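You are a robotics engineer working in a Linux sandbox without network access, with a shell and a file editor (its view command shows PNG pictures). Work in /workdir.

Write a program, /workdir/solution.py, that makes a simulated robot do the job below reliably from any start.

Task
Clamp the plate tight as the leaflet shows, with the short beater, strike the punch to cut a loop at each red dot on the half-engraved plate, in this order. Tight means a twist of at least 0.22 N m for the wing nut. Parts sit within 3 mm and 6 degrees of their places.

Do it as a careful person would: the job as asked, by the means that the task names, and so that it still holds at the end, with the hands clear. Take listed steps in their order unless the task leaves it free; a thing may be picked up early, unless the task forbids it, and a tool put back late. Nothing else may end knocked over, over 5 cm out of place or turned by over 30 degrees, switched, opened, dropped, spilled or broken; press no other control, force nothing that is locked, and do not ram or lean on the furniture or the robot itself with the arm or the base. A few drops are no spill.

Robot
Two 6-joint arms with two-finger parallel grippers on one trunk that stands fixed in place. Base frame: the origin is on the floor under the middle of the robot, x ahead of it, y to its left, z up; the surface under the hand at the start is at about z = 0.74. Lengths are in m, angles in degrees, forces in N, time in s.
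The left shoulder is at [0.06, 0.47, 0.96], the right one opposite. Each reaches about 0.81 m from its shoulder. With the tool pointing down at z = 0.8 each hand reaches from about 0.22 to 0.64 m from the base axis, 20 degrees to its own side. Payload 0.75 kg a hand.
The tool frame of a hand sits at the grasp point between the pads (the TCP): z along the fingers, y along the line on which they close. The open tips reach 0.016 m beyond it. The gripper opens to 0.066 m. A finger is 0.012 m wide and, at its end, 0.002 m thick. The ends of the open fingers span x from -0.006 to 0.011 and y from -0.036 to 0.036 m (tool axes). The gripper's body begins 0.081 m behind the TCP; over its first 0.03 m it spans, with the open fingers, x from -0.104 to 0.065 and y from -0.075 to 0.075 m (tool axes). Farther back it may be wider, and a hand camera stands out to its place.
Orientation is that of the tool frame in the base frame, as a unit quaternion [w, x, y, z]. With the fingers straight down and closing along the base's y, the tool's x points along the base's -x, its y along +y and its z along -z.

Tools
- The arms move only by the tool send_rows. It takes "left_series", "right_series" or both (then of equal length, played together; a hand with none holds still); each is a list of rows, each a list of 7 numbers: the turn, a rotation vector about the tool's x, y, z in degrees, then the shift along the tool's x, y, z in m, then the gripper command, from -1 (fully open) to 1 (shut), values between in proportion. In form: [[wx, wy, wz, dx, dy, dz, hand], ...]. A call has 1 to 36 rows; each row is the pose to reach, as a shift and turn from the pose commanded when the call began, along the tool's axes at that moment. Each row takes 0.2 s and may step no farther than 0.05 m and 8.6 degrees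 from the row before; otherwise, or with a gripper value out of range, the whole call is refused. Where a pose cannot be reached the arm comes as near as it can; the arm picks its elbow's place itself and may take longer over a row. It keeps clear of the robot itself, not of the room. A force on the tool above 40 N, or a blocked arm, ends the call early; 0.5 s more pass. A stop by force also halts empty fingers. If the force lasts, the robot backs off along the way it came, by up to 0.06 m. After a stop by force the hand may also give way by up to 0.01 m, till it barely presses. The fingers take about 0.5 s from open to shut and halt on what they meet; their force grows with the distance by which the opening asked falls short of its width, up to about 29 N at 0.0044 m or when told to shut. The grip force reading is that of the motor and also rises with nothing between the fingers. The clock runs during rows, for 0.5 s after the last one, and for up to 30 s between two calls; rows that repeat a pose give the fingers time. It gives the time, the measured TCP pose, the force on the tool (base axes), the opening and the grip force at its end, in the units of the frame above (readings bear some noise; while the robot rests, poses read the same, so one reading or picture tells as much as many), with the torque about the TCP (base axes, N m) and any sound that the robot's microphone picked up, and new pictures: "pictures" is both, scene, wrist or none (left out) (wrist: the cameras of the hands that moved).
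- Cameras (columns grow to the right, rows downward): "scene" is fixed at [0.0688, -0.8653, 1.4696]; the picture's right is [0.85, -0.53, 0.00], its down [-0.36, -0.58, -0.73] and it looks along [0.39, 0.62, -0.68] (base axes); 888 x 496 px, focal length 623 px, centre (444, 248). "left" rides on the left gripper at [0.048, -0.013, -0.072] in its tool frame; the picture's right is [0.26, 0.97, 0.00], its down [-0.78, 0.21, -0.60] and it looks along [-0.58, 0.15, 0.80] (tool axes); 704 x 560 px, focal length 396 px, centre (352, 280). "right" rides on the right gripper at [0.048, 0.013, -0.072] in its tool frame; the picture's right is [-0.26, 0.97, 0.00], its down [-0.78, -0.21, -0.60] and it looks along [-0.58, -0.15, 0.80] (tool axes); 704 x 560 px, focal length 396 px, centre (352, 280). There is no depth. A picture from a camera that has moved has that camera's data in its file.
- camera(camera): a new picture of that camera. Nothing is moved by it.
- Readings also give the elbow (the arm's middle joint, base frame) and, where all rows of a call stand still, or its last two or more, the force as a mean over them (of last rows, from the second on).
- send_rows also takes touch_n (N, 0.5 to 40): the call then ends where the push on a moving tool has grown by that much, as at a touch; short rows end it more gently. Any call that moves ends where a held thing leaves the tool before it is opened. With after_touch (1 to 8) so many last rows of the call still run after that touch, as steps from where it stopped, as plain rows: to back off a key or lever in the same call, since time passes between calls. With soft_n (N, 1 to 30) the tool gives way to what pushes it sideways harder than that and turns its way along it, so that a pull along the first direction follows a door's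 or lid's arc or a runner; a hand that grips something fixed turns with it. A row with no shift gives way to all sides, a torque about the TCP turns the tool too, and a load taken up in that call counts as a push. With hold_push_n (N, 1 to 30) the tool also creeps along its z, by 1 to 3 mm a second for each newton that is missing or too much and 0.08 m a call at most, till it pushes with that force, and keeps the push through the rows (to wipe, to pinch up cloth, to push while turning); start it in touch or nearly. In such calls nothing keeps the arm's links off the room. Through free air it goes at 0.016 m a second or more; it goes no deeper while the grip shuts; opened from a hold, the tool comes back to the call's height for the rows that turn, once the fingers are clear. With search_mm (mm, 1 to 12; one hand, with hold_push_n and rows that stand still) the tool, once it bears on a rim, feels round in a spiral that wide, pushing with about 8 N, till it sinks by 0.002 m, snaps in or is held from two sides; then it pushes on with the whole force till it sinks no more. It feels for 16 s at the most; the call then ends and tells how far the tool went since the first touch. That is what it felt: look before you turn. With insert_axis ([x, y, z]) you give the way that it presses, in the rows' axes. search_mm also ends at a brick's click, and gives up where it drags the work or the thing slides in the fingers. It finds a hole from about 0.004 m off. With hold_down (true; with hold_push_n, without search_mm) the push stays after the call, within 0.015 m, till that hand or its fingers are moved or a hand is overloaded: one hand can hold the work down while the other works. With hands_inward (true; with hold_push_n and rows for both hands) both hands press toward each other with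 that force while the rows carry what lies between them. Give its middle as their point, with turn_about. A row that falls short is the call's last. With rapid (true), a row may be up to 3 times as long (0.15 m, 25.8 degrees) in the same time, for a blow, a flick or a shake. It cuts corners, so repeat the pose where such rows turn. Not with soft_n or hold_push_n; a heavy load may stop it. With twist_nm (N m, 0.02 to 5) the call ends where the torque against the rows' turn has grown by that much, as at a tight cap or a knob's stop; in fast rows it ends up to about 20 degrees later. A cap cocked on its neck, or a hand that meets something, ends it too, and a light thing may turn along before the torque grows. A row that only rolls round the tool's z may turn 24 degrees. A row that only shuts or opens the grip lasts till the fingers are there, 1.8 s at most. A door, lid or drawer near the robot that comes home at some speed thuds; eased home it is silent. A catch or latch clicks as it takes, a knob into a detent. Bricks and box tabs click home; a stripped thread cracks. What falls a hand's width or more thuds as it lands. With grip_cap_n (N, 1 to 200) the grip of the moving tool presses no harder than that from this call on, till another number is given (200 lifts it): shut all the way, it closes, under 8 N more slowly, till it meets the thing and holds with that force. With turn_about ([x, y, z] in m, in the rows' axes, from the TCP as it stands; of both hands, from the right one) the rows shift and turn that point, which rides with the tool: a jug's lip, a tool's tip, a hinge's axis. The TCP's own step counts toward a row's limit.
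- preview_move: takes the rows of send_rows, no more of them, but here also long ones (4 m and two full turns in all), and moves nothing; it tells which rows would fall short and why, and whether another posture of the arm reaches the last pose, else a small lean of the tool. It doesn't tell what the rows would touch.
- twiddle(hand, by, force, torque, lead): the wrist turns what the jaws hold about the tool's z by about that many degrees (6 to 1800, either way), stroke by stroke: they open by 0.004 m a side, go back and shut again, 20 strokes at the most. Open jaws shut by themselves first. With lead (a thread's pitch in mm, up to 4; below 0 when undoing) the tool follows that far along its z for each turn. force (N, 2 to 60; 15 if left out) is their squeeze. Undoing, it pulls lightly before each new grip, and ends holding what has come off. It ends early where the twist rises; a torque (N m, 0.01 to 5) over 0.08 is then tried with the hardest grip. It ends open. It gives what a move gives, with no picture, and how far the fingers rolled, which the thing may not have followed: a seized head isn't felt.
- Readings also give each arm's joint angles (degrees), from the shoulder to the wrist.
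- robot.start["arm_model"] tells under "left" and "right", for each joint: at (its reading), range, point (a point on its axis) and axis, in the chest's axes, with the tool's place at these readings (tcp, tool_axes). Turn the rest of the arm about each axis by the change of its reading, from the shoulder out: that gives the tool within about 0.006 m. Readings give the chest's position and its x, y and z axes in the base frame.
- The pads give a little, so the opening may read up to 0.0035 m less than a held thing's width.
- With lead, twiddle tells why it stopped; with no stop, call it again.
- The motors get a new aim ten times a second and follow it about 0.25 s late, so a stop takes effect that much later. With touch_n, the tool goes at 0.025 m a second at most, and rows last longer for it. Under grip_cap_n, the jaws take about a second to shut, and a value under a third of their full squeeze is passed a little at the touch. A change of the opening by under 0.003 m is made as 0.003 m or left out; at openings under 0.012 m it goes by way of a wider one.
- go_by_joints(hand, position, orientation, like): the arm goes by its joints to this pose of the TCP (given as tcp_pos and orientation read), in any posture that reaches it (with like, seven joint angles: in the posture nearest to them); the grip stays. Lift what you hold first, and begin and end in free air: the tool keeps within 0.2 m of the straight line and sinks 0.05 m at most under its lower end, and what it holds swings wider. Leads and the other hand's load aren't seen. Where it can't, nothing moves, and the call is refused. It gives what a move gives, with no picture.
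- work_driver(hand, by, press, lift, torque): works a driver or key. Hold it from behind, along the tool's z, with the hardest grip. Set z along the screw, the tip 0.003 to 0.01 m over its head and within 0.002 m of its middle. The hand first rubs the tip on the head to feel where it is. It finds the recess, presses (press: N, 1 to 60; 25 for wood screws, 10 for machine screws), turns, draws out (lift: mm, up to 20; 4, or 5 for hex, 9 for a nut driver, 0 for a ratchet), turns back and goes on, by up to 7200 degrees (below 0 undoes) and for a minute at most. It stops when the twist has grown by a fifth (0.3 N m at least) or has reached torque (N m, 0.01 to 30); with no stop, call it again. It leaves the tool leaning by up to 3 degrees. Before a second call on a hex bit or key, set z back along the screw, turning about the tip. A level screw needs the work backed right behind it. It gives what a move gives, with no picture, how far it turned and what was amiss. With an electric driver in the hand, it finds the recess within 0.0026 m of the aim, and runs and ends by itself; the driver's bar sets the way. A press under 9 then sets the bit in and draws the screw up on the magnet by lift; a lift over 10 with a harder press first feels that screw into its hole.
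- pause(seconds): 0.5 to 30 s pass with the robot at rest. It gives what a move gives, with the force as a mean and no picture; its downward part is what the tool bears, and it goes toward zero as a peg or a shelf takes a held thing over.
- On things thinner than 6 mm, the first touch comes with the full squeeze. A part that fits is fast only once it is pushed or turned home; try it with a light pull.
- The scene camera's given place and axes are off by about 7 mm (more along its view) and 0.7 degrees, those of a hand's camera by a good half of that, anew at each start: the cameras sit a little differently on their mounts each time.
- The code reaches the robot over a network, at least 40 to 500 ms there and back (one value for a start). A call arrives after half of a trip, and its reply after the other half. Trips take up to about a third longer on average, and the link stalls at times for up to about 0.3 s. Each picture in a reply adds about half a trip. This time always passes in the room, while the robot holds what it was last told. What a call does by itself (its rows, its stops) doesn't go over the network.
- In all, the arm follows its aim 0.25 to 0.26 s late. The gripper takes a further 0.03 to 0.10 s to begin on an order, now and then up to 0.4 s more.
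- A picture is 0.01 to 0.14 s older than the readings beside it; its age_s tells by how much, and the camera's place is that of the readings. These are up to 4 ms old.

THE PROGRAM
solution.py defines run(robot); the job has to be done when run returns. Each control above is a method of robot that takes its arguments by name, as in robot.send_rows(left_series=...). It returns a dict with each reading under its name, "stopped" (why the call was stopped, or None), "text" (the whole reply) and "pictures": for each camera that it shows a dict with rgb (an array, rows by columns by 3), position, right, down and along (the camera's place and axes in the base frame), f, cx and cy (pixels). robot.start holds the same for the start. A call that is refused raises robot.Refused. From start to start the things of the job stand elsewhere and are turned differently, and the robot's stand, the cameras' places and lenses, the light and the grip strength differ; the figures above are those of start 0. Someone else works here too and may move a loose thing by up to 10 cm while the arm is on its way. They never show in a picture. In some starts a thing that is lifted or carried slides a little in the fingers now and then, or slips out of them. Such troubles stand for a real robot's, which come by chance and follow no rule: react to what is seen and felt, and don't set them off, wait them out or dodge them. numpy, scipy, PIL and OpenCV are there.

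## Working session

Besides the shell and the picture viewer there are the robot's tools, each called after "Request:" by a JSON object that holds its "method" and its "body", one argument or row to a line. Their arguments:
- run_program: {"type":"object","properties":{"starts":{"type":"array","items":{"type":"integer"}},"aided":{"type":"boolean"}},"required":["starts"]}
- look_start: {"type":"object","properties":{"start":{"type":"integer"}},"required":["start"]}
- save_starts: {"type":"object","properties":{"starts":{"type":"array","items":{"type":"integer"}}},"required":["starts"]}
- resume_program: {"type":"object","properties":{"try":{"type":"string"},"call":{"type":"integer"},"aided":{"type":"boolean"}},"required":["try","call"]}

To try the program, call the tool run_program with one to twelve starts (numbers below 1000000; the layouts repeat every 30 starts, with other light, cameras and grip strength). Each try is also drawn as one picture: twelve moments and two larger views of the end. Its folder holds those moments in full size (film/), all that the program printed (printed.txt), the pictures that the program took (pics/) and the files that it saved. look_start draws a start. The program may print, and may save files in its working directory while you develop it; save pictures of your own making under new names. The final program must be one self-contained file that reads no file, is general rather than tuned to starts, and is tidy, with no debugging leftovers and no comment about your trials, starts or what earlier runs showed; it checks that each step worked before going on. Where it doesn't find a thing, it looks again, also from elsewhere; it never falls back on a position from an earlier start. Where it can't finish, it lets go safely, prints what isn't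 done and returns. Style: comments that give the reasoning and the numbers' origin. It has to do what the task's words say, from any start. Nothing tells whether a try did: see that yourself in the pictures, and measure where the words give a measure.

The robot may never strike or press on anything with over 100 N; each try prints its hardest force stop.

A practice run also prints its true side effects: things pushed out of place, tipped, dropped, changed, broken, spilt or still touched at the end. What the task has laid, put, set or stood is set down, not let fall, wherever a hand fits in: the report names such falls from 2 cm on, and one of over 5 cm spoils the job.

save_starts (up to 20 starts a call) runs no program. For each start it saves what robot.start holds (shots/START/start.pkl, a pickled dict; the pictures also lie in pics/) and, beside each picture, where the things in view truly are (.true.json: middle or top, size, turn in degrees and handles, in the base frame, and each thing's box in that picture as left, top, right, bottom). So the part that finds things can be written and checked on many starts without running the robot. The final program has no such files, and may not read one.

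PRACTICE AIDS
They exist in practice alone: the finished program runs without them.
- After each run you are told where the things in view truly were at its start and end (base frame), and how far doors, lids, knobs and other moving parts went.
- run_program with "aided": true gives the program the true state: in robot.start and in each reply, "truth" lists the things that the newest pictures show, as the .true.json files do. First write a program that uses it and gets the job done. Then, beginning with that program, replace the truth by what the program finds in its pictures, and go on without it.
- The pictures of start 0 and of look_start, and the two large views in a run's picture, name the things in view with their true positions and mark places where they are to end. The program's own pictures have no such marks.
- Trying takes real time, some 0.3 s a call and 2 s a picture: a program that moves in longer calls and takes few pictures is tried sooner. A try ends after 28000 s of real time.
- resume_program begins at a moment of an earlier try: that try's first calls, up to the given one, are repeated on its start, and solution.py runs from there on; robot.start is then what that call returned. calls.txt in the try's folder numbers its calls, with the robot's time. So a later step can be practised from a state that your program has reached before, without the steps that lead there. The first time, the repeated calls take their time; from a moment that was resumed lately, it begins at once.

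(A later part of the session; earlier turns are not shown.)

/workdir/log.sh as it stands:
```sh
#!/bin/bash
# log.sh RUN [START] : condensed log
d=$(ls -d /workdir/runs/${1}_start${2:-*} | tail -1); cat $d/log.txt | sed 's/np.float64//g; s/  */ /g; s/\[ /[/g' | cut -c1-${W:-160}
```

```bash
cd /workdir; W=230 ./log.sh 071 142 | sed -n '/tight/,$p' | tail -50; ls runs/071_start142 | tail -8
```

```text
[1266 2284s] lower 0.1894 -0.07985
[1267 2285s] watch m0.85/68 m0.25/115 [-0.54 -0.16 -0.36] [9.88 -0.65 3.8 -0.12 -2.66 -0.17] #149
[1267 2285s] tip m0.85/53 0 [1.94 -1.47 0. ] 1.724 [1.71 -1.87 -0.08] [-0.9 0.3 5.4] [1.82 -0.88 -3.53] [-40.9 22.6 81. ] y-47.0 t3 #150
[1271 2290s] line_up 2 0.5324 0.6669
[1273 2292s] descend 1 -0.3965 -0.5908 3.503 13
[1275 2296s] lower -0.0791 -0.05502
[1276 2296s] watch m0.86/66 m0.29/117 [-0.46 -0.23 -0.44] [9.33 -0.49 3.98 -0.13 -2.79 -0.07] #151
[1276 2296s] tip m0.77/53 0 [0.79 -0.7 -0. ] 1.248 [1.16 -0.02 -0.04] [-0.1 1.2 6.2] [1.59 -1.28 -3.61] [-41.9 23.6 81. ] y-47.0 t3 #152
[1278 2304s] STOP stopped in row 6 (right hand): the arm was blocked; the commanded pose is now the measured one
[1279 2305s] anchor [0.01 -0. 0.01 -0.11 -0.06 0.03]
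[1282 2313s] watch m0.80/61 m0.25/110 [0.6 -0.32 -0.49] [9.72 -0.63 3.75 -0.13 -5.45 -0.14] #153
[1282 2313s] blow 0 0.068 0 0 [-40.9 24.6 81. ] y-48.0 t3 [2.1 2.6 26. ] y-90.0 t0
[1283 2315s] ADRIFT left 0.006 [0.12 -1.63 -0.06 1.18 0.68 -0.3 ] [-68. 35. 106. 107. 60. -144.]
[1284 2316s] punch m0.93/113 [-1.46 0.67 -2.57 0.68 1.14 0.41] #154
[1285 2317s] anchor [-0.01 -0.01 0.02 -0.22 -0.01 -0.01]
[1288 2321s] line_up 2 0.6402 0.4584
[1290 2323s] descend 1 0.3709 0.2956 3.603 5.413
[1292 2326s] lower 0.07334 -0.001635
[1293 2327s] watch m0.84/62 m0.24/109 [-0.28 -0.43 -0.66] [9.09 -0.42 3.92 -0.15 -5.63 -0.02] #155
[1293 2327s] tip m0.54/52 0 [0.49 0.26 0. ] 1.034 [0.98 0.46 0.03] [-2.6 4.2 5.4] [1.95 -0.6 -3.65] [-41.9 24.6 81. ] y-47.0 t3 #156
[1295 2334s] STOP stopped in row 6 (right hand): the arm was blocked; the commanded pose is now the measured one
[1296 2335s] anchor [-0. -0.01 0.02 -0.11 -0.01 -0. ]
[1299 2343s] watch m0.86/58 m0.29/82 [0.65 -0.21 -0.44] [8.01 -0.5 2.26 -0.05 -8.83 0.14] #157
[1299 2343s] blow 0 0.078 0 0 [-41.9 23.6 81. ] y-47.0 t3 [2.1 2.6 26. ] y-90.0 t0
[1301 2346s] punch m0.94/111 [-2.11 1.1 -2.6 1.02 1.68 0.42] #158
[1303 2349s] line_up 1 0.6171 0.4161
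[1305 2351s] descend 1 -0.4897 -0.5239 2.955 16.87
[1307 2354s] lower -0.0806 -0.03313
[1308 2355s] watch m0.82/57 m0.24/105 [-0.16 -0.48 -0.66] [8.76 -0.81 1.92 -0.07 -8.48 -0.02] #159
[1308 2355s] tip m0.62/53 0 [0.2 0.37 -0. ] 1.171 [0.85 1.56 0.08] [-1.3 2.5 6.8] [2.44 -0.4 -3.62] [-41.9 25.6 81. ] y-48.0 t2 #160
[1310 2362s] TEXT stops so far: 4, the hardest at 40 N
[1310 2362s] TEXT stopped in row 6 (right hand): the force on the tool passed its limit at 40 N (the readings are from after the stop); the commanded pose is now the measured one
[1310 2362s] STOP stopped in row 6 (right hand): the force on the tool passed its limit at 40 N (the readings are from after the stop); the commanded pose is now the measured one
[1311 2363s] anchor [0.01 0.02 0.02 0.01 0.01 -0.07]
[1314 2370s] watch m0.91/53 m0.34/64 [-0. -0.52 -0.6 ] [7.33 -0.91 1.81 -0.18 -11.85 1.11] #161
[1314 2370s] blow 0 0.078 0 0 [-41.9 25.6 81. ] y-49.0 t2 [2.1 2.6 26. ] y-90.0 t0
[1315 2373s] ADRIFT left 0.006 [0.06 -1.62 0.12 0.91 0.43 -0.02] [-68. 37. 106. 108. 63. -145.]
[1315 2373s] GIVE UP the blows cut no loop
[1315 2373s] STATE last at call 1315
[1318 2386s] held beater m0.93/54 #162
[1319 2387s] line_up 0 2.288 0.2974
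[1320 2388s] descend 0 0.09164 -0.06407 2.047 6.454
[1321 2389s] down -3.109
[1326 2400s] anchor [0.04 -0.71 0.31 -0.01 -0.19 -0.2 ]
[1329 2411s] stand stand m0.78/103 [0.58 -0.04 -0.04] #163
[1331 2415s] punch over stand punch m0.94/111 #164
[1333 2418s] line_up 1 0.9477 0.6756
[1334 2419s] descend 0 0.4674 0.3908 1.202 10.21
[1336 2424s] in stand [-0.14 -0.6 -0.44] [-5.9 -2.5 2.7]
[1342 2432s] punch back punch m0.68/136 #165
state_p3.pkl
state_p4.pkl
state_p5.pkl
state_p6.pkl
state_p7.pkl
state_p8.pkl
state_p9.pkl
state_tight.pkl
```

```bash
cd /workdir; cat src/dev_util.py src/dev_r.py tmp/m.py; cat src/40_arm.py
```

```text
import pickle
np.set_printoptions(linewidth=200, suppress=True, precision=2)
def draw(view, things, scale=1, crop=None, size=None):
    """things: list of (shape, T). returns BGR image"""
    im = np.clip(view.image, 0, 255).astype(np.uint8)[:, :, ::-1].copy()
    o = np.zeros(2)
    if crop is not None:
        c = view.project(np.asarray(crop[0], float)[None])[0]; w = int(crop[1] * view.f / np.linalg.norm(crop[0] - pos(view.camera)))
        o = np.clip(np.round(c - w), -5000, 5000); M = np.float32([[1, 0, -o[0]], [0, 1, -o[1]]]); im = cv2.warpAffine(im, M, (2 * w, 2 * w))
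        scale = (size or 400) / (2 * w)
    im = cv2.resize(im, None, fx=scale, fy=scale, interpolation=cv2.INTER_CUBIC if scale > 1 else cv2.INTER_AREA)
    for shape, T in things:
        P, n, c = outline(view, shape, T, 4.0)
        if not len(P): continue
        W = apply(T, P); hid = view.hidden(W)
        for uv, h in zip(view.project(W), hid):
            x = ((uv - o + .5) * scale - .5) * 16
            if abs(x).max() < 1e6: cv2.circle(im, (int(x[0]), int(x[1])), 14, (0, 0, 255) if h else (0, 255, 0), -1, cv2.LINE_AA, 4)
    return im
def mont(ims, cols, scale=1.0):
    ims = [cv2.resize(i, None, fx=scale, fy=scale, interpolation=cv2.INTER_AREA) for i in ims]
    h = max(i.shape[0] for i in ims); w = max(i.shape[1] for i in ims); rows = (len(ims) + cols - 1) // cols
    M = np.zeros((rows * h, cols * w, 3), np.uint8)
    for k, i in enumerate(ims): M[k // cols * h:k // cols * h + i.shape[0], k % cols * w:k % cols * w + i.shape[1]] = i
    return M
class FakeArm:
    pass
def pack(v):
    return dict(side=v.arm.side, motors=v.motors, opening=v.opening, rgb=v.rgb, f=v.f, c=v.centre, offsets=v.arm.offsets.copy(), mount=v.arm.mount.copy())
def unpack(d, cal=None):
    a = FakeArm(); a.side, a.motors, a.opening = d['side'], d['motors'], d['opening']
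    a.offsets, a.mount = (d['offsets'], d['mount']) if cal is None else cal[d['side']]
    return View(a, dict(rgb=d['rgb'], f=d['f'], cx=d['c'][0] + .5, cy=d['c'][1] + .5))
_vinit = View.__init__
def _init(self, arm, picture):
    _vinit(self, arm, picture); self.rgb = picture['rgb']
View.__init__ = _init
NAMES={'round anvil':('anvil',ANVIL),'leather ring':('ring',RING),'half-engraved plate':('plate',PLATE),'heel post':('post',POST),'clamp strap':('strap',STRAP),'wing nut':('nut',NUT),'short beater':('beater',BEATER),'teal punch':('punch',PUNCH),'punch stand':('stand',STAND),'leaflet':('leaflet',LEAFLET)}
def truth_pose(t):
    n,sh=NAMES[t['name']]
    return n,sh,shift(t['centre'])@turn(2,t['yaw']+(90 if n in('plate','leaflet') else 0))@turn(0,t['tilt'] if n!='punch' else 0)@shift(-sh.middle)
DBG={'n':0,'calls':0}; SEEN=set()
class Counting:
    def __init__(s,r): s.r=r
    def __getattr__(s,n):
        a=getattr(s.r,n)
        if n in('send_rows','go_by_joints','camera','pause','twiddle','preview_move'):
            def f(**k):
                DBG['calls']+=1; r=a(**k); DBG['t']=r.get('time_s',0) if isinstance(r,dict) else 0
                for l in r.get('text','').split('\n'):
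                    if 'sound' in l.lower() or 'hear' in l.lower(): LOG('SOUND '+l)
                    elif not l.startswith(('time_s','left','right','chest')) and l.strip() not in ('','done','Done.'):
                        key=''.join(c for c in l if c.isalpha())
                        if key not in SEEN or 'short' in l or 'reach' in l: LOG('TEXT '+l)
                        SEEN.add(key)
                return r
            return f
        return a
def dbg(tag,*a):
    out=[tag]; view=None; th=None; things=[]
    for x in a:
        if isinstance(x,View): view=x
        elif isinstance(x,Thing): th=x; out.append(x.name)
        elif isinstance(x,tuple) and isinstance(x[-1],Fit): out.append('m%.2f/%d'%(x[1].match,x[1].count)); things.append((x[0],x[1].pose))
        elif isinstance(x,Fit):
            out.append('m%.2f/%d'%(x.match,x.count)); things.append((BLOCK if things or th is None else th.shape,x.pose))
            if len(things)==1 and th is not None and tag=='take': out.append(str(((pos(x.pose)-pos(th.pose))*1e3).round(1)))
        elif isinstance(x,float): out.append('%.4g'%x)
        else: out.append(str(x))
    if view is not None:
        DBG['n']+=1; out.append('#%d'%DBG['n']); cv2.imwrite('d%03d.jpg'%DBG['n'],draw(view,things),[1,88])
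    LOG(' '.join(out))
def LOG(s):
    with open('log.txt','a') as f: f.write('[%d %.0fs] %s\n'%(DBG['calls'],DBG.get('t',0),s))
def save_state(shop,name):
    rs=[(a,a.robot) for a in shop.arms.values()]
    for a,r in rs: a.robot=None
    import io
    pickle.dump((shop_state(shop),dict(DBG)),open('state_%s.pkl'%name,'wb'))
    for a,r in rs: a.robot=r
    LOG('STATE %s at call %d'%(name,DBG['calls']))
def shop_state(shop):
    arms={s:{k:v for k,v in a.__dict__.items() if k not in('view','reply','robot','hold')} for s,a in shop.arms.items()}
    for s,a in shop.arms.items(): arms[s]['held']=a.hold and (shop.things.index(a.hold.thing),a.hold.grip)
    c=shop.calibration
    return dict(arms=arms,views={s:pack(a.view) for s,a in shop.arms.items()},cal={k:v for k,v in c.__dict__.items() if k!='arms'},things=[(t.name,t.pose,t.placed) for t in shop.things])
SHAPES={n:s for n,s in NAMES.values()}
def load_state(robot,path):
    st,d=pickle.load(open(path,'rb')); DBG.update(d); shop=Shop.__new__(Shop); shop.arms={}
    for s,v in st['arms'].items():
        a=Arm.__new__(Arm); a.adrift=False; a.__dict__.update(v); a.robot=robot; a.hold=None; a.view=unpack(st['views'][s]); a.view.arm=a; shop.arms[s]=a
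    shop.calibration=Calibration(shop.arms); shop.calibration.__dict__.update(st['cal']); shop.rng=np.random.default_rng(0); shop.things=[]; shop.in_the_way=[]; shop.waiting=None
    for n,T,p in st['things']:
        t=Thing(n,SHAPES[n],T); t.placed=p; shop.things.append(t)
    for a in shop.arms.values():
        if getattr(a,'held',None): t=shop.things[a.held[0]]; a.hold=Hold(shop,a,t,KINDS[t.name],a.held[1])
    return shop
def dev_places(shop):
    places=leaflet_places()
    for p in places:
        for t in shop.things:
            if t.name==p.name and t.placed and np.linalg.norm(pos(shop.block@p.pose)-pos(t.pose))<.02: p.thing=t
    return places
def tru(shop,a,name,near=None):
    out=[]
    for t in a.reply.get('truth',[]):
        if NAMES.get(t['name'],[0])[0]==name and (near is None or np.linalg.norm(t['centre']-near)<.04):
            out.append('%s y%s t%s'%((apply(inv(shop.block),np.array([t['centre']]))[0]*1e3).round(1),t['yaw'],t['tilt']))
    return ' '.join(out)

import traceback
_run,_fit,_tight,_fe,_let=run,fit_part,tighten_clamp,fetch_early,let_go
EXPERIMENT=True; WINDINGS=[]; _wi=Winding.__init__
def _w(s,*a): _wi(s,*a); WINDINGS.append(s)
Winding.__init__=_w
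def fetch_early(shop,p): save_state(shop,'cal'); _fe(shop,p); save_state(shop,'fetched')
def fit_part(shop,p):
    _fit(shop,p); save_state(shop,'p%d'%(sum(t.placed for t in shop.things)-1))
def tighten_clamp(shop,n): _tight(shop,n); save_state(shop,'tight')
def let_go(shop):
    save_state(shop,'last')
    if not any(a.hold for a in shop.arms.values()) and all(t.placed for t in shop.named('nut')):
        L=shop.arms['left']; L.open_to(MAX_OPENING); dbg('end',*shop.peek(L,apply(shop.named('plate')[0].pose,DOTS)[1],.2))
        if EXPERIMENT and 'truth' in L.reply and len(WINDINGS)==3:
            dbg('straps',tru(shop,L,'strap'))
            for w in WINDINGS[:2]:
                w.sight(); dbg('before',tru(shop,w.arm,'strap',w.nut.middle))
                w.under.pose=w.under.pose@turn(2,skew_of(shop,w.under)+5); straighten(shop,w.under); w.sight(); dbg('after',w.stroke()); w.arm.rise(.03); w.sight()
    _let(shop)
def run(robot):
    try: _run(Counting(robot))
    except Exception: LOG(traceback.format_exc()); raise
import sys,cv2,glob,numpy as np
# m.py run cols scale names...
r=glob.glob('/workdir/runs/%03d_*'%int(sys.argv[1].split(':')[0])+(sys.argv[1].split(':')[1] if ':' in sys.argv[1] else ''))[0]; cols=int(sys.argv[2]); sc=float(sys.argv[3])
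ims=[cv2.imread(r+'/d%03d.jpg'%int(n) if n.isdigit() else r+'/'+n) for n in sys.argv[4:]]
ims=[cv2.resize(i,None,fx=sc,fy=sc,interpolation=cv2.INTER_AREA) for i in ims]
h=max(i.shape[0] for i in ims); w=max(i.shape[1] for i in ims); M=np.zeros(((len(ims)+cols-1)//cols*h,cols*w,3),np.uint8)
for k,i in enumerate(ims): M[k//cols*h:k//cols*h+i.shape[0],k%cols*w:k%cols*w+i.shape[1]]=i
cv2.imwrite('/workdir/tmp/a.png',M)


# ----------------------------------------------------------------------------------------------
# Moving an arm. Plans are in true joint angles; the motors read these less the calibrated
# offsets, and are commanded that much further as their friction will hold them back.
# ----------------------------------------------------------------------------------------------

SHOULDER_JOINT = np.array([0, 1.0, 0, 0, 0, 0])


def quaternion_pose(p, q):
    T = shift(p)
    T[:3, :3] = Rotation.from_quat([*q[1:], q[0]]).as_matrix()
    return T


class Arm:
    def __init__(self, robot, side):
        self.robot, self.side = robot, side
        self.offsets = np.zeros(6)
        self.hold, self.load = None, 0.0        # what is in the hand, and its mass in kg
        self.grip = -1.0
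        self.learned = np.zeros((2, 6))         # lag beyond the model, going up and going down
        self.read(robot.start)
        picture = robot.start["pictures"][side]
        camera = shift(picture["position"])
        axes = np.array([picture[k] for k in ("right", "down", "along")]).T
        camera[:3, :3] = Rotation.from_matrix(axes).as_matrix()
        self.nominal_mount = inv(self.reported) @ camera
        self.mount = self.nominal_mount.copy()
        self.rebase(self.reported, self.motors)

    def rebase(self, command, command_q, adrift=True):
        self.command, self.command_q = command, command_q.copy()
        self.aim = self.q                       # the posture that the command is meant to give
        self.way = np.zeros(6)                  # the way each joint last went
        self.adrift = adrift                    # whether the robot's own command may differ from this one

    # -- readings --

    def read(self, reply):
        self.reply, s = reply, self.side
        self.reported = quaternion_pose(reply[s + "_tcp_pos"], reply[s + "_orientation"])
        self.opening, self.force = reply[s + "_gripper_width"], np.array(reply[s + "_ft_force"])
        self.twist = self.reported[:3, 2] @ reply[s + "_ft_torque"]     # N m about the fingers' axis
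        # The angles are rounded to 0.1 degrees, which is 1 mm at the tool; the pose refines them.
        q = np.delete(reply[s + "_joint angles"], 2) * JOINT_SIGN[s]
        T = fk(s, q)
        miss = np.r_[pos(self.reported) - pos(T), untwist(self.reported @ inv(T))[3:]]
        weight = 1 / np.array([1e-4] * 3 + [1e-3] * 3)
        J = jacobian(s, q) * weight[:, None]
        self.motors = q + np.linalg.solve(J.T @ J + np.eye(6) / 0.05 ** 2, J.T @ (miss * weight))

    @property
    def q(self):
        return self.motors + self.offsets

    @property
    def tool(self):
        return fk(self.side, self.q)

    def look(self):
        """A picture with the arm at rest."""
        self.view = View(self, self.send([self.command], pictures="wrist")["pictures"][self.side])
        return self.view

    # -- commands --

    def call(self, control, **arguments):
        try:
            self.read(control(**arguments))
        except self.robot.Refused as refusal:
            self.adrift = True
            raise Stopped(str(refusal)) from refusal
        if self.reply["stopped"]:
            # After a stop the robot takes a measured pose as its command.
            self.rebase(self.reported, self.motors)
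            raise (Lost if "left the tool" in self.reply["stopped"] else Stopped)(self.reply["stopped"])

    def neutral(self, q):
        """The command under which the joints stay at a posture, with their friction to spare both ways."""
        return q - self.offsets - (self.lag(q, np.ones(6)) + self.lag(q, -np.ones(6))) / 2

    def anchor(self, q):
        """Goes to a posture by an absolute command. Rows count from the robot's last command, which it
        changes without saying to what after a stop or at the end of its reach."""
        command_q = self.neutral(q)
        T = fk(self.side, command_q)
        x, y, z, w = Rotation.from_matrix(T[:3, :3]).as_quat().tolist()
        like = np.insert(q * JOINT_SIGN[self.side], 2, 0).tolist()
        self.call(self.robot.go_by_joints, hand=self.side, position=pos(T).tolist(), orientation=[w, x, y, z], like=like)
        self.rebase(T, command_q, False)

    def send(self, poses, **options):
        """Commands these poses, one a row, in as many calls as it takes."""
        for first in range(0, len(poses), 36):
            batch = poses[first:first + 36]
            steps = untwist(inv(self.command) @ np.array(batch))
            rows = np.c_[np.degrees(steps[:, 3:]), steps[:, :3], np.full(len(batch), self.grip)]
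            self.call(self.robot.send_rows, **{self.side + "_series": rows.tolist()}, **options)
            self.command = batch[-1]
        return self.reply

    def lag(self, q, way):
        """Degrees by which each motor comes to rest off its command, going one way or the other.

        Measured in slow moves through free air; it grows with the torque that a joint bears.
        """
        g = gravity_torque(self.side, q, self.load)
        up = [-0.13, 0.085 * g[1] - 0.4, -0.15, 0.5 * g[3] - 0.15, 0.5 * g[4] - 0.1, -0.1]
        down = [0.15, 0.24 * g[1] + 0.6, 0.15 * g[2], 0.5 * g[3] + 0.15, 0.5 * g[4] + 0.28, 0.1]
        return np.where(way > 0, up + self.learned[0], down + self.learned[1])

    def rows(self, first, last, rapid=False):
        """Poses from one command to the next. A row may step 0.05 m and 8.6 degrees, or 24 if it only
        rolls; a rapid one thrice that."""
        span = untwist(inv(fk(self.side, first)) @ fk(self.side, last))
        most = 8.2 if (last - first)[:5].any() else 23
        share = max(np.linalg.norm(span[:3]) / 0.047, np.degrees(np.linalg.norm(span[3:])) / most)
        return list(fk(self.side, np.linspace(first, last, int(share / (3 if rapid else 1)) + 2)[1:]))

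    def drive(self, q, path, speed, hold=1, **options):
        """Commands the way from posture q through others, at so many metres a row at the most."""
        command_q, way, poses = self.command_q, self.way, [self.command]
        for goal in path:
            change = goal - q
            moves = abs(change) > 0.03          # a third of an encoder step
            way = np.where(moves, np.sign(change), way)
            span = np.linalg.norm(pos(fk(self.side, q)) - pos(fk(self.side, goal)))
            rows, share = np.ceil(max(span / speed, abs(change).max() / speed / 400, 1)), 0.0
            while share < 0.999:
                step = 1 / rows
                if change[1] < -0.03 and not options.get("rapid"):
                    # A shoulder that is asked to lift faster than it can trips the force stop.
                    step = min(step, max(2 * lifting_reserve(self.side, q + change * share, self.load), 0.6) / -change[1])
                share = min(share + step, 1)
                via = q + change * share
                aim = np.where(moves, via - self.offsets - self.lag(via, way), command_q)
                poses += self.rows(command_q, aim, options.get("rapid"))
                command_q = aim
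            q = np.where(moves, goal, q)
        self.send(poses[1:] + poses[-1:] * hold, **options)
        self.command_q, self.way, self.aim = command_q, way, q

    def follow(self, path, speed=0.04, **options):
        """Moves through postures in free air."""
        if self.adrift:
            with contextlib.suppress(Stopped):
                before = self.q
                self.anchor(self.q)
                dbg("anchor", self.q - before)
        leg = path[-1] - ([self.q] + list(path))[-2]
        self.drive(self.q, path, speed, **options)
        self.adrift = np.linalg.norm(pos(self.tool - fk(self.side, self.aim))) > 12 * MM
        if self.adrift: dbg("ADRIFT", self.side, speed, self.q - self.aim, self.q.round())
        # Only slow last legs show the friction; fast ones overshoot.
        if speed <= 0.015 and not self.adrift:
            miss = np.clip(self.q - self.aim, -0.5, 0.5) * (abs(leg) > 0.4) * 0.35
            self.learned = np.clip(self.learned + [miss * (self.way > 0), miss * (self.way < 0)], -0.8, 0.8)

    def ease(self, path, speed=0.004, **options):
        """Slow moves in or near contact. They go on from the last aim and not from the readings,
        so the soft joints give way to what the hand meets."""
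        self.drive(self.aim, path, speed, **options)

    def relax(self):
        """Takes the strain off whatever the hand touches: the joints are told to stay where they are."""
        q, command_q = self.q, self.neutral(self.q)
        self.send(self.rows(self.command_q, command_q))
        self.command_q, self.aim, self.way = command_q, q, np.zeros(6)

    def stir(self, radius):
        """Draws a small circle with waist and wrist, while shoulder and elbow keep their push. The more
        level the hand, the flatter the circle, since the wrist would only bob it up and down."""
        share = np.array([0.3, 0, 0, 1, 1, 0])
        slopes = jacobian(self.side, self.aim)[:3] * share * [[1], [1], [0.7]]
        steer = share[:, None] * np.linalg.pinv(np.r_[slopes, 0.2 * MM * np.eye(6)])[:, :2]
        middle = self.aim
        self.ease([middle + steer @ polar(radius, a) for a in range(0, 361, 45)] + [middle], 0.01)

    def dipped(self, q, depth):
        """The posture in which the shoulder alone has taken the tool down by so much."""
        return q + SHOULDER_JOINT * depth / -jacobian(self.side, q)[2, 1]

    def descend(self, landing, beyond=0.0, speed=0.003):
        """Comes down to a posture by the shoulder, and is told to go `beyond` it. Small steps first
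        take up the friction, which varies by several millimetres; the rest is then followed exactly."""
        start, drop = self.tool[2, 3], self.tool[2, 3] - fk(self.side, landing)[2, 3]
        # The first step starts from the present command, or half a degree short of where the shoulder should give.
        expected = self.lag(self.q, np.ones(6))[1]
        spare = (self.motors - self.command_q)[1] - expected if self.way[1] > 0 else 0.5
        self.aim = self.q - SHOULDER_JOINT * spare
        for _ in range(8):
            self.ease([self.dipped(self.aim, 2.5 * MM)], speed)
            if start - self.tool[2, 3] > MM:
                break
        dbg("descend", _, spare, (self.q - self.aim)[1], (start - self.tool[2, 3]) * 1e3, drop * 1e3)
        self.ease([self.dipped(self.aim, max(drop - start + self.tool[2, 3], 0) + beyond)], speed)
        short = drop - start + self.tool[2, 3]
        if short > 1.5 * MM and not beyond:
            self.ease([self.dipped(self.aim, min(short, 6 * MM))], speed)

    def line_up(self, T, height, point=np.zeros(3), tolerance=0.6 * MM):
        """Gets ready to come down onto a pose by the shoulder alone; gives the posture down there.

        The shoulder moves smoothly, but the other joints stick and then jump by half a degree,
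        some 2 mm at the tool. So they are set beforehand: the wrist is drawn back and brought up
        again till the shoulder's arc takes `point` (tool frame) through its place.
        """
        ideal = posture(self.side, T, self.q, point)
        change = self.dipped(ideal, -height) - self.q
        change *= abs(change) > [0.3, 0.15, 0.7, 2, 2, 2]
        if change.any():
            self.follow([self.q + change], 0.01)

        def askew(q):
            return np.degrees(np.linalg.norm(untwist(fk(self.side, q) @ inv(fk(self.side, ideal)))[3:]))

        for attempt in range(8):
            landing = posture(self.side, T, self.q, point, keep=(0, 2, 3, 4, 5))
            miss = np.linalg.norm(pos((fk(self.side, landing) - T) @ shift(point)))
            better = posture(self.side, T, self.q, point, keep=(0, 2))
            if askew(better) > 2.5:             # the wrist of a level hand cannot make up for the elbow
                better = posture(self.side, T, self.q, point, keep=(0,))
            change = self.dipped(better, -height) - self.q
            if attempt == 7 or (miss < tolerance * (1 + attempt / 6) and (askew(landing) < 1.2 or abs(change[2:]).max() < 1)):
                dbg("line_up", attempt, miss * 1e3, askew(landing))
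                return landing
            moves = abs(change) > [1, 0, 0.1, 0.1, 0.1, 0.4]
            # The shoulder joins in only where the hand would otherwise end up too low.
            moves[1] = change[1] < self.dipped(self.q, -height / 2)[1] - self.q[1]
            self.follow([self.q + (change - [0, 0.5, 0.8, 1.1, 1.1, 1.1]) * moves, self.q + change * moves], 0.008)

    def line(self, start, end, step=0.015, **how):
        """Postures along a straight line between two tool poses, without the first."""
        span = np.r_[pos(end) - pos(start), untwist(end @ inv(start))[3:]]
        n = int(max(np.linalg.norm(span[:3]) / step, np.degrees(np.linalg.norm(span[3:])) / 10)) + 1
        path = [self.q]
        for k in range(1, n + 1):
            path.append(posture(self.side, about(pos(start), twist(span * k / n)) @ start, path[-1], **how))
        return path[1:]

    def rise(self, height, speed=0.012):
        self.follow(self.line(self.tool, shift(height * EZ) @ self.tool, 0.01), speed)

    def open_to(self, opening):
        """Sets the fingers' opening for the moves that follow."""
        self.grip = float(np.clip(1 - 2 * opening / MAX_OPENING, -1, 1))

    def set_grip(self, opening, **options):
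        """Opens or shuts the fingers with the arm at rest."""
        self.open_to(opening)
        self.send([self.command] * 3, **options)
```

```bash
cd /workdir; W=230 ./log.sh 071 142 | sed -n '/STATE tight/,$p' | head -42; ls runs/071_start142 | grep -v '^d[0-9]' | head -30; ls runs/071_start142/film; python3 tmp/m.py 71:142 3 0.7 147 149 152 153 154 161
```

```text
[1204 2148s] STATE tight at call 1204
[1207 2157s] stand stand m0.98/114 [-0.48 0.09 1.2 ] #137
[1209 2163s] take punch m0.86/223 [0.3 0.1 0.7] #138
[1210 2168s] line_up 0 0.2772 0.102
[1211 2170s] descend 0 0.0484 0.08056 2.014 6.127
[1212 2171s] at [0.11 -0.2 -0.15] [0.69 0.34 0.07] 12.549162
[1213 2173s] width 0.0107
[1214 2175s] lifted punch 8.345 7.838 [2.91 -0.26] [7.4 2.6 -7.9]
[1218 2195s] take beater m0.90/184 [-1.1 -1.9 -1.1] #139
[1220 2203s] line_up 0 1.146 0.3016
[1221 2204s] descend 0 -0.1318 -0.275 1.162 6.231
[1222 2206s] at [-0.16 0.1 0.17] [-2.08 -0.34 -1.9 ] 6.0198307
[1223 2207s] width 0.0465
[1224 2209s] lifted beater 9.935 8.479 [3.43 1.19] [-0.1 -0.3 -10.2]
[1224 2209s] aside -0.8143 [38.07 27.21 121.97 106. 59.05 -148.67] 4.037
[1227 2224s] punch m0.96/113 [0.27 0.84 -2.73 0.85 -0.56 0.37] #140
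[1229 2227s] line_up 1 0.525 1.494
[1230 2228s] descend 0 0.1699 0.09539 1.17 11.59
[1232 2231s] lower -3.291 -3.506
[1233 2232s] watch m0.86/70 m0.35/138 [0.36 -0.72 -0.78] [10.75 -0.71 4.2 0.02 -0.16 -0.38] #141
[1233 2232s] tip m0.76/55 0 [-1.3 1.83 0. ] 0.8627 [0.2 1.19 -3.35] [0.4 2.6 3.6] [0. 0. 0.] [-44.9 26.6 81. ] y-45.0 t1 #142
[1237 2237s] line_up 2 0.1375 0.4429
[1239 2240s] descend 1 0.2992 0.1353 2.554 7.097
[1241 2242s] lower 0.03867 -0.03427
[1242 2243s] watch m0.84/69 m0.30/140 [-1.33 0.14 -0.29] [10.43 -0.69 4.05 0.05 -0.09 -0.39] #143
[1242 2243s] tip m0.75/53 0 [2.28 0.25 0. ] 1.257 [1.92 -0.81 -0.01] [-2.7 3.4 6.1] [1.5 -0.64 -3.35] [-40.9 23.6 81. ] y-45.0 t2 #144
[1244 2246s] line_up 1 0.1035 0.6277
[1246 2248s] descend 1 0.5 0.09867 1.363 10.74
[1248 2251s] lower -0.1132 -0.1943
[1249 2252s] watch m0.81/70 m0.34/145 [-1.73 0.18 -0.4 ] [10.52 -0.71 3.93 0.06 0.05 -0.39] #145
[1249 2252s] tip m0.67/52 0 [0.23 -0.4 -0. ] 1.11 [0.91 0.43 -0.17] [-1.4 1.7 5.3] [1.14 -1.71 -3.36] [-41.9 23.6 81. ] y-46.0 t3 #146
[1251 2260s] TEXT stops so far: 1
[1251 2260s] TEXT stopped in row 6 (right hand): the arm was blocked; the commanded pose is now the measured one
[1251 2260s] STOP stopped in row 6 (right hand): the arm was blocked; the commanded pose is now the measured one
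[1252 2260s] anchor [-0.01 0.02 -0. -0.16 0.01 -0.06]
[1255 2268s] watch m0.81/67 m0.31/114 [-0.1 -0.34 -0.47] [10.12 -0.64 3.87 -0.08 -2.74 -0.17] #147
[1255 2268s] blow 0 0.058 0 2.333 [-41.9 23.6 81. ] y-47.0 t3 [2.1 2.6 26. ] y-90.0 t0
[1257 2271s] punch m0.96/113 [-0.53 1.1 -2.67 1.07 0.26 0.42] #148
[1262 2278s] line_up 4 0.7513 0.6735
[1264 2280s] descend 1 -0.6352 -0.8191 2.583 15.19
[1266 2284s] lower 0.1894 -0.07985
[1267 2285s] watch m0.85/68 m0.25/115 [-0.54 -0.16 -0.36] [9.88 -0.65 3.8 -0.12 -2.66 -0.17] #149
calls.txt
film
film.png
log.txt
pics
printed.txt
solution.py
state_cal.pkl
state_fetched.pkl
state_last.pkl
state_p0.pkl
state_p1.pkl
state_p10.pkl
state_p11.pkl
state_p2.pkl
state_p3.pkl
state_p4.pkl
state_p5.pkl
state_p6.pkl
state_p7.pkl
state_p8.pkl
state_p9.pkl
state_tight.pkl
00_0s.png
01_61s.png
02_152s.png
03_253s.png
04_393s.png
05_617s.png
06_859s.png
07_1115s.png
08_1372s.png
09_1691s.png
10_2080s.png
11_2438s.png
```

View /workdir/tmp/a.png

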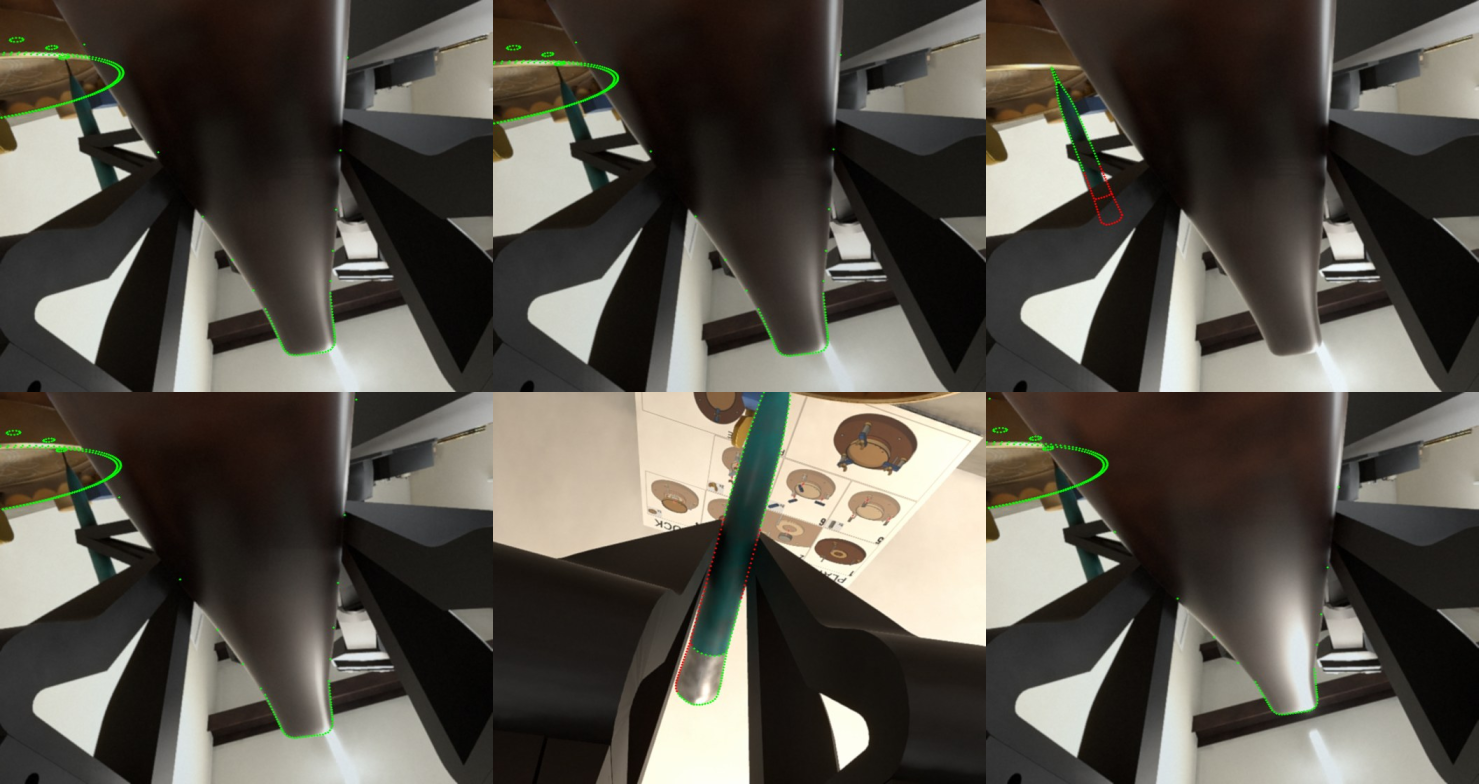

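```bash
cd /workdir; for s in 142 146 133 136 148 123 138 145 140; do echo == $s; W=200 ./log.sh 071 $s | grep -E '\] (aside|blow|end|STOP|GIVE)' ; done
```

```text
== 142
[1224 2209s] aside -0.8143 [38.07 27.21 121.97 106. 59.05 -148.67] 4.037
[1251 2260s] STOP stopped in row 6 (right hand): the arm was blocked; the commanded pose is now the measured one
[1255 2268s] blow 0 0.058 0 2.333 [-41.9 23.6 81. ] y-47.0 t3 [2.1 2.6 26. ] y-90.0 t0
[1278 2304s] STOP stopped in row 6 (right hand): the arm was blocked; the commanded pose is now the measured one
[1282 2313s] blow 0 0.068 0 0 [-40.9 24.6 81. ] y-48.0 t3 [2.1 2.6 26. ] y-90.0 t0
[1295 2334s] STOP stopped in row 6 (right hand): the arm was blocked; the commanded pose is now the measured one
[1299 2343s] blow 0 0.078 0 0 [-41.9 23.6 81. ] y-47.0 t3 [2.1 2.6 26. ] y-90.0 t0
[1310 2362s] STOP stopped in row 6 (right hand): the force on the tool passed its limit at 40 N (the readings are from after the stop); the commanded pose is now the measured one
[1314 2370s] blow 0 0.078 0 0 [-41.9 25.6 81. ] y-49.0 t2 [2.1 2.6 26. ] y-90.0 t0
[1315 2373s] GIVE UP the blows cut no loop
== 146
[1580 2685s] aside -0.1158 [41.74 34.75 123.15 131.35 66.64 14.08] 3.634
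[1591 2712s] STOP stopped in row 6 (right hand): the arm was blocked; the commanded pose is now the measured one
[1595 2721s] blow 0 0.058 0 7.333 [-47.1 22.3 80.6] y-102.0 t1 [0. -0.4 25.6] y-90.0 t0
[1607 2741s] STOP stopped in row 6 (right hand): the arm was blocked; the commanded pose is now the measured one
[1611 2750s] blow 0 0.068 0 3 [-49.1 22.3 80.6] y-102.0 t1 [0. -0.4 25.6] y-90.0 t0
[1626 2772s] STOP stopped in row 6 (right hand): the force on the tool passed its limit at 40 N (the readings are from after the stop); the commanded pose is now the measured one
[1630 2782s] blow 0 0.078 0 0.4444 [-45.1 21.3 80.6] y-102.0 t2 [0. -0.4 25.6] y-90.0 t0
[1643 2803s] STOP stopped in row 6 (right hand): the arm was blocked; the commanded pose is now the measured one
[1647 2813s] blow 0 0.078 0 1.222 [-45.1 21.3 80.6] y-102.0 t2 [0. -0.4 25.6] y-90.0 t0
[1648 2816s] GIVE UP the blows cut no loop
== 133
[1379 2459s] aside -1.806 [32.7 51.27 46. 42.63 96.65 70.76] 0.6664
[1404 2504s] blow 0 0.058 0 0 [-51. 13.8 80.7] y-119.0 t3 [-1. -6.4 25.7] y-87.0 t0
[1436 2551s] blow 0 0.068 0 0 [-50. 11.8 80.7] y-119.0 t3 [-1. -5.4 25.7] y-87.0 t0
[1449 2575s] blow 0 0.078 0 0 [-52. 15.8 80.7] y-118.0 t3 [-1. -5.4 25.7] y-87.0 t0
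[1472 2611s] blow 0 0.078 0 0 [-51. 15.8 80.7] y-117.0 t2 [-0. -5.4 25.7] y-87.0 t0
[1473 2614s] GIVE UP the blows cut no loop
== 136
[1385 2626s] aside 0.4201 [19.58 22.21 119.18 79.48 61.4 44.17] 4.418
[1416 2678s] blow 0 0.058 0.3333 0.1111 [-43.3 25. 80.9] y-94.0 t3 [1.9 1.3 25.9] y-91.0 t0
[1436 2711s] blow 0 0.068 0.3333 0.3333 [-44.3 23. 80.9] y-94.0 t4 [1.9 1.3 25.9] y-91.0 t0
[1483 2780s] blow 0 0.078 0.1111 0.3333 [-44.3 24. 80.9] y-95.0 t2 [1.9 1.3 25.9] y-91.0 t0
[1520 2835s] blow 0 0.078 0.1111 0.1111 [-39.3 24. 80.9] y-95.0 t6 [1.9 1.3 25.9] y-91.0 t0
[1521 2837s] GIVE UP the blows cut no loop
== 148
[1604 3058s] aside 0.177 [32.87 32.76 78.82 35.45 49.29 -68.24] 1.637
[1644 3127s] blow 0 0.058 0 118.8 [-45.5 26.6 80.7] y-112.0 t1 [1.5 1.7 25.7] y-94.0 t0
[1645 3130s] aside -0.006277 [30.31 29.22 84.1 37.54 50.91 -74.8 ] 2.091
[1661 3162s] blow 1 0.058 6.556 1.333 [-50.5 3.6 80.7] y-110.0 t1 [1.5 1.7 25.7] y-94.0 t0
[1755 3305s] GIVE UP the punch does not come to stand on its dot
== 123
[1474 2699s] aside 0.8808 [13.52 22.25 123.04 80.95 64.62 38.6 ] 4.73
[1509 2756s] blow 0 0.058 6.889 61.56 [-44.4 25. 80.6] y-71.0 t2 [-0.3 2.3 25.6] y-91.0 t0
[1510 2758s] aside 0.5629 [12.11 23.84 108.35 77.81 32.64 72.35] 3.207
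[1526 2792s] blow 1 0.058 8.222 103.7 [-50.2 1. 80.6] y-72.0 t3 [-0.3 2.3 25.6] y-91.0 t0
[1527 2794s] aside 0.3972 [7.51 41.48 81.75 62.05 59.65 69.61] 1.554
[1544 2826s] blow 2 0.058 15.89 108.3 [-45.1 -22. 80.6] y-72.0 t4 [-0.3 2.3 25.6] y-91.0 t0
[1569 2878s] end
== 138
[1305 2648s] aside -0.1961 [30.84 38.79 78.22 57.54 40.78 94.97] 1.109
[1320 2687s] blow 0 0.058 17.56 136.8 [-45.8 17.5 80.7] y-116.0 t1 [-0.1 -4. 25.7] y-90.0 t0
[1321 2689s] aside 0.5295 [30.43 22.84 118.57 124.9 25.72 37.75] 3.596
[1338 2726s] blow 1 0.058 15.11 130.6 [-50.1 -5.5 80.7] y-115.0 t2 [-0.1 -4. 25.7] y-90.0 t0
[1339 2728s] aside -0.02341 [21.6 32.67 101.18 86.94 39.75 60.15] 2.433
[1353 2758s] blow 2 0.058 15.56 135.9 [-43.3 -28.6 80.7] y-115.0 t4 [-0.1 -4. 25.7] y-90.0 t0
[1382 2826s] end #157
== 145
[1322 2230s] aside 0.1411 [25.96 27.46 107.29 68.83 71. 48.69] 3.695
[1346 2271s] blow 0 0.058 1.222 108.8 [-48. 25.1 80.9] y-144.0 t1 [-2.1 1. 25.9] y-91.0 t0
[1347 2273s] aside 0.5011 [29.4 21.28 129.88 97.8 58.56 31.45] 4.955
[1370 2311s] blow 1 0.058 0 57.11 [-53.1 0.1 80.9] y-147.0 t1 [-2.1 1. 25.9] y-91.0 t0
[1371 2313s] aside 0.6309 [19.14 44.6 78.01 69.51 60.34 67.78] 1.221
[1403 2362s] blow 2 0.058 17.33 130.8 [-46.1 -22.9 80.9] y-148.0 t2 [-2.1 1. 25.9] y-91.0 t0
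[1432 2416s] end #166
== 140
[968 1566s] aside 0.5396 [7.28 29.68 121.83 74.04 79.29 28.65] 4.752
[985 1599s] blow 0 0.058 4.333 95.78 [-44.6 23.1 80.6] y-116.0 t1 [-0.8 -1.2 25.6] y-91.0 t0
[986 1601s] aside 0.4831 [16.67 17.46 121.66 83.02 30.01 64.53] 4.355
[999 1629s] blow 1 0.058 7.222 107.1 [-51.8 -0.8 80.6] y-116.0 t1 [0.2 -1.2 25.6] y-91.0 t0
[1000 1631s] aside 0.308 [13.28 28.66 99.05 56.96 48.8 75.14] 2.83
[1023 1666s] blow 2 0.058 25.44 133.2 [-45. -22.9 80.6] y-116.0 t3 [0.2 -1.2 25.6] y-91.0 t0
[1050 1713s] end
```

```bash
cd /workdir; python3 -c "
import cv2,numpy as np
for s in (142,146,133,136,148):
    im=cv2.imread('runs/071_start%d/film.png'%s); print(im.shape)
"; ls runs/071_start142/pics | tail -5; cat tmp/rv.py; for s in 146 133 136 148; do echo == $s; W=200 ./log.sh 071 $s | grep -B1 -E '\] (blow)' | grep watch ; done
```

```text
(1000, 1280, 3)
(1000, 1280, 3)
(1000, 1280, 3)
(1000, 1280, 3)
(1000, 1280, 3)
968_left.png
984_left.json
984_left.png
999_left.json
999_left.png
from sol import *
import glob,json,sys,os
def run_dir(r): 
    r=str(r); return glob.glob('/workdir/runs/%03d_start'%int(r.split(':')[0])+(r.split(':')[1] if ':' in r else '*'))[0]
def state(r,name): return load_state(None,run_dir(r)+'/state_%s.pkl'%name)
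def pics(r): return sorted(f[:-5] for f in glob.glob(run_dir(r)+'/pics/*.json') if 'scene' not in f and 'true' not in f)
def pic_view(shop,f,opening=.066):
    j=json.load(open(f+'.json')); side=f.split('_')[-1]; a=shop.arms[side]
    C=shift(j['position']); C[:3,:3]=Rotation.from_matrix(np.array([j[k] for k in('right','down','along')]).T).as_matrix()
    a.motors=ik(side,C@inv(a.nominal_mount)); a.opening=opening; j['rgb']=cv2.imread(f+'.png')[:,:,::-1]
    return View(a,j)
== 146
[1595 2721s] watch m0.87/89 m0.52/67 [-0.4 -3.17 -1.21] [-4.35 0.09 2.91 -0.44 -0.78 0.59] #174
[1611 2750s] watch m0.85/85 m0.59/71 [-0.48 -2.76 -0.92] [-7.56 0.03 1.77 -0.52 -2.78 0.78] #178
[1630 2782s] watch m0.81/80 m0.52/54 [-0.72 -2.97 -1.1 ] [-11.13 0.23 0.28 -0.42 -4.87 0.21] #182
[1647 2813s] watch m0.75/77 m0.53/60 [-0.53 -3.09 -1.13] [-14.05 0.61 -1.98 -0.46 -8.66 -0.17] #186
== 133
[1404 2504s] watch m0.73/89 m0.50/58 [-0.02 -1.12 0.05] [-0.78 0.65 -0.29 0.07 -3.81 0.23] #151
[1436 2551s] watch m0.73/88 m0.57/54 [0.71 -0.74 0.04] [-0.62 1.37 -0.35 0.05 -6.85 -0.61] #159
[1449 2575s] watch m0.73/85 m0.59/54 [0.88 -0.91 0.1 ] [-1.75 1.89 -0.38 -0.05 -9.08 -0.54] #163
[1472 2611s] watch m0.58/89 m0.54/54 [1.51 -0.82 -0.01] [3.86 1.64 1.4 0.34 -9.59 -1.28] #169
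== 136
[1416 2678s] watch m0.78/82 m0.77/108 [-0.24 -3.61 -1.13] [3.32 0.28 0.34 -0.34 -5.04 0.75] #148
[1436 2711s] watch m0.85/81 m0.77/110 [-0.66 -3.59 -1.25] [2.75 0.42 -1.14 -0.27 -8.75 0.33] #154
[1483 2780s] watch m0.78/81 m0.79/107 [-0.36 -3.26 -1.04] [2.14 0.59 -2.66 -0.08 -11.89 -0.58] #164
[1520 2835s] watch m0.78/77 m0.78/107 [-0.52 -3.34 -1.1 ] [2.33 0.83 -4.4 -0.08 -16.6 -0.9 ] #174
== 148
[1644 3127s] watch m0.66/89 m0.49/108 [2.78 2.85 0.56] [-7.55 -0.38 -3.73 -0.11 -3.56 0.61] #191
[1661 3162s] watch m0.39/96 m0.31/88 [2.64 1.7 0.21] [-8.44 -0.32 -4.22 -0.06 -3.83 0.64] #195
```

View /workdir/runs/071_start142/film.png

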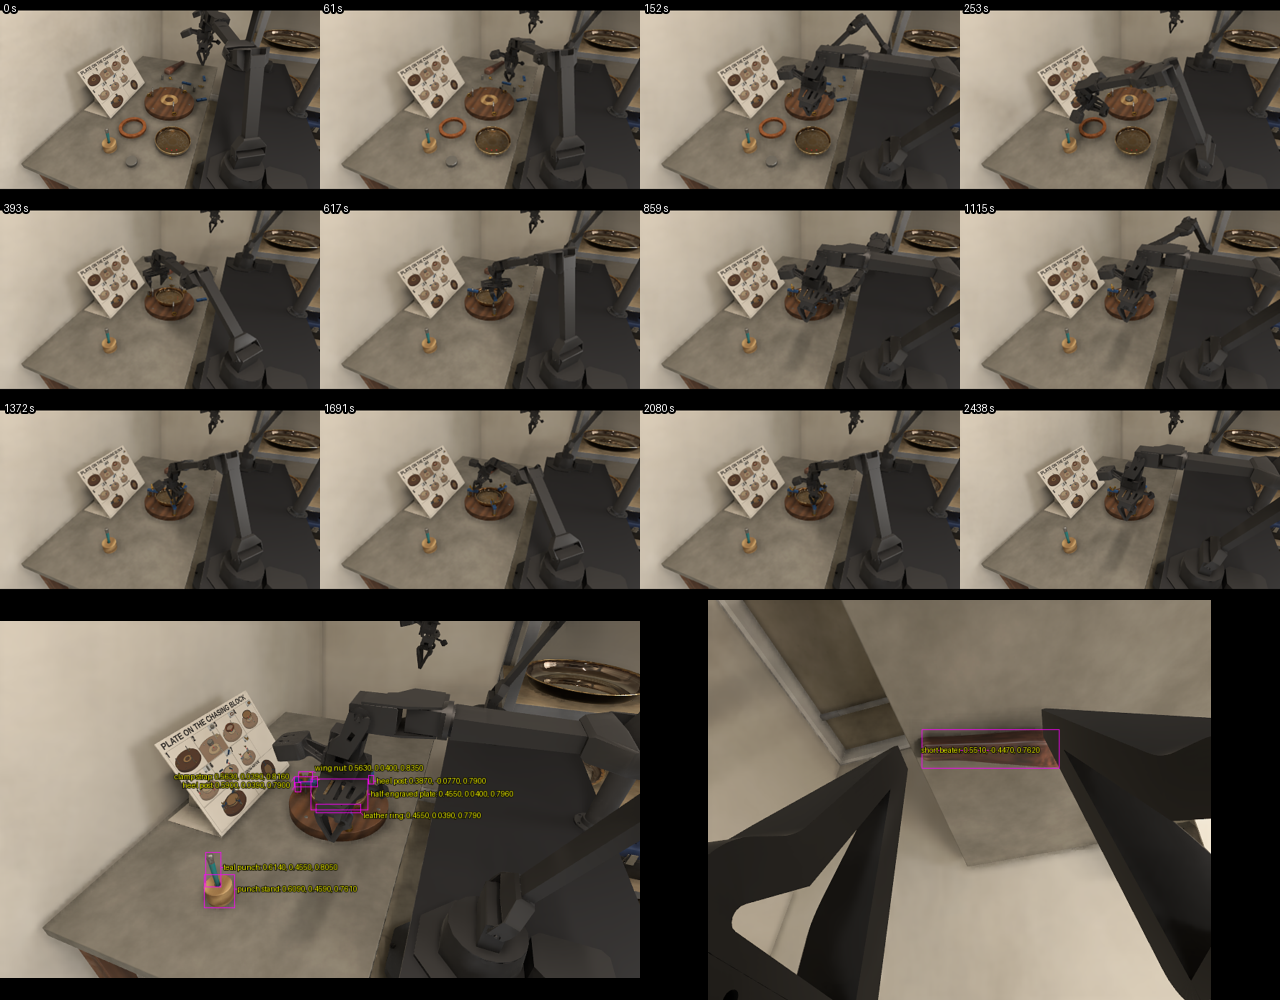

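```bash
cd /workdir; python3 - <<'E'
import cv2,numpy as np
ims=[cv2.imread('runs/071_start%d/d%03d.jpg'%a) for a in ((146,186),(133,169),(136,174),(148,191),(148,195),(148,220))]
M=np.vstack([np.hstack(ims[:3]),np.hstack(ims[3:])]); cv2.imwrite('tmp/a.png',cv2.resize(M,None,fx=.9,fy=.9,interpolation=cv2.INTER_AREA))
E
```

```text
(no output)
```

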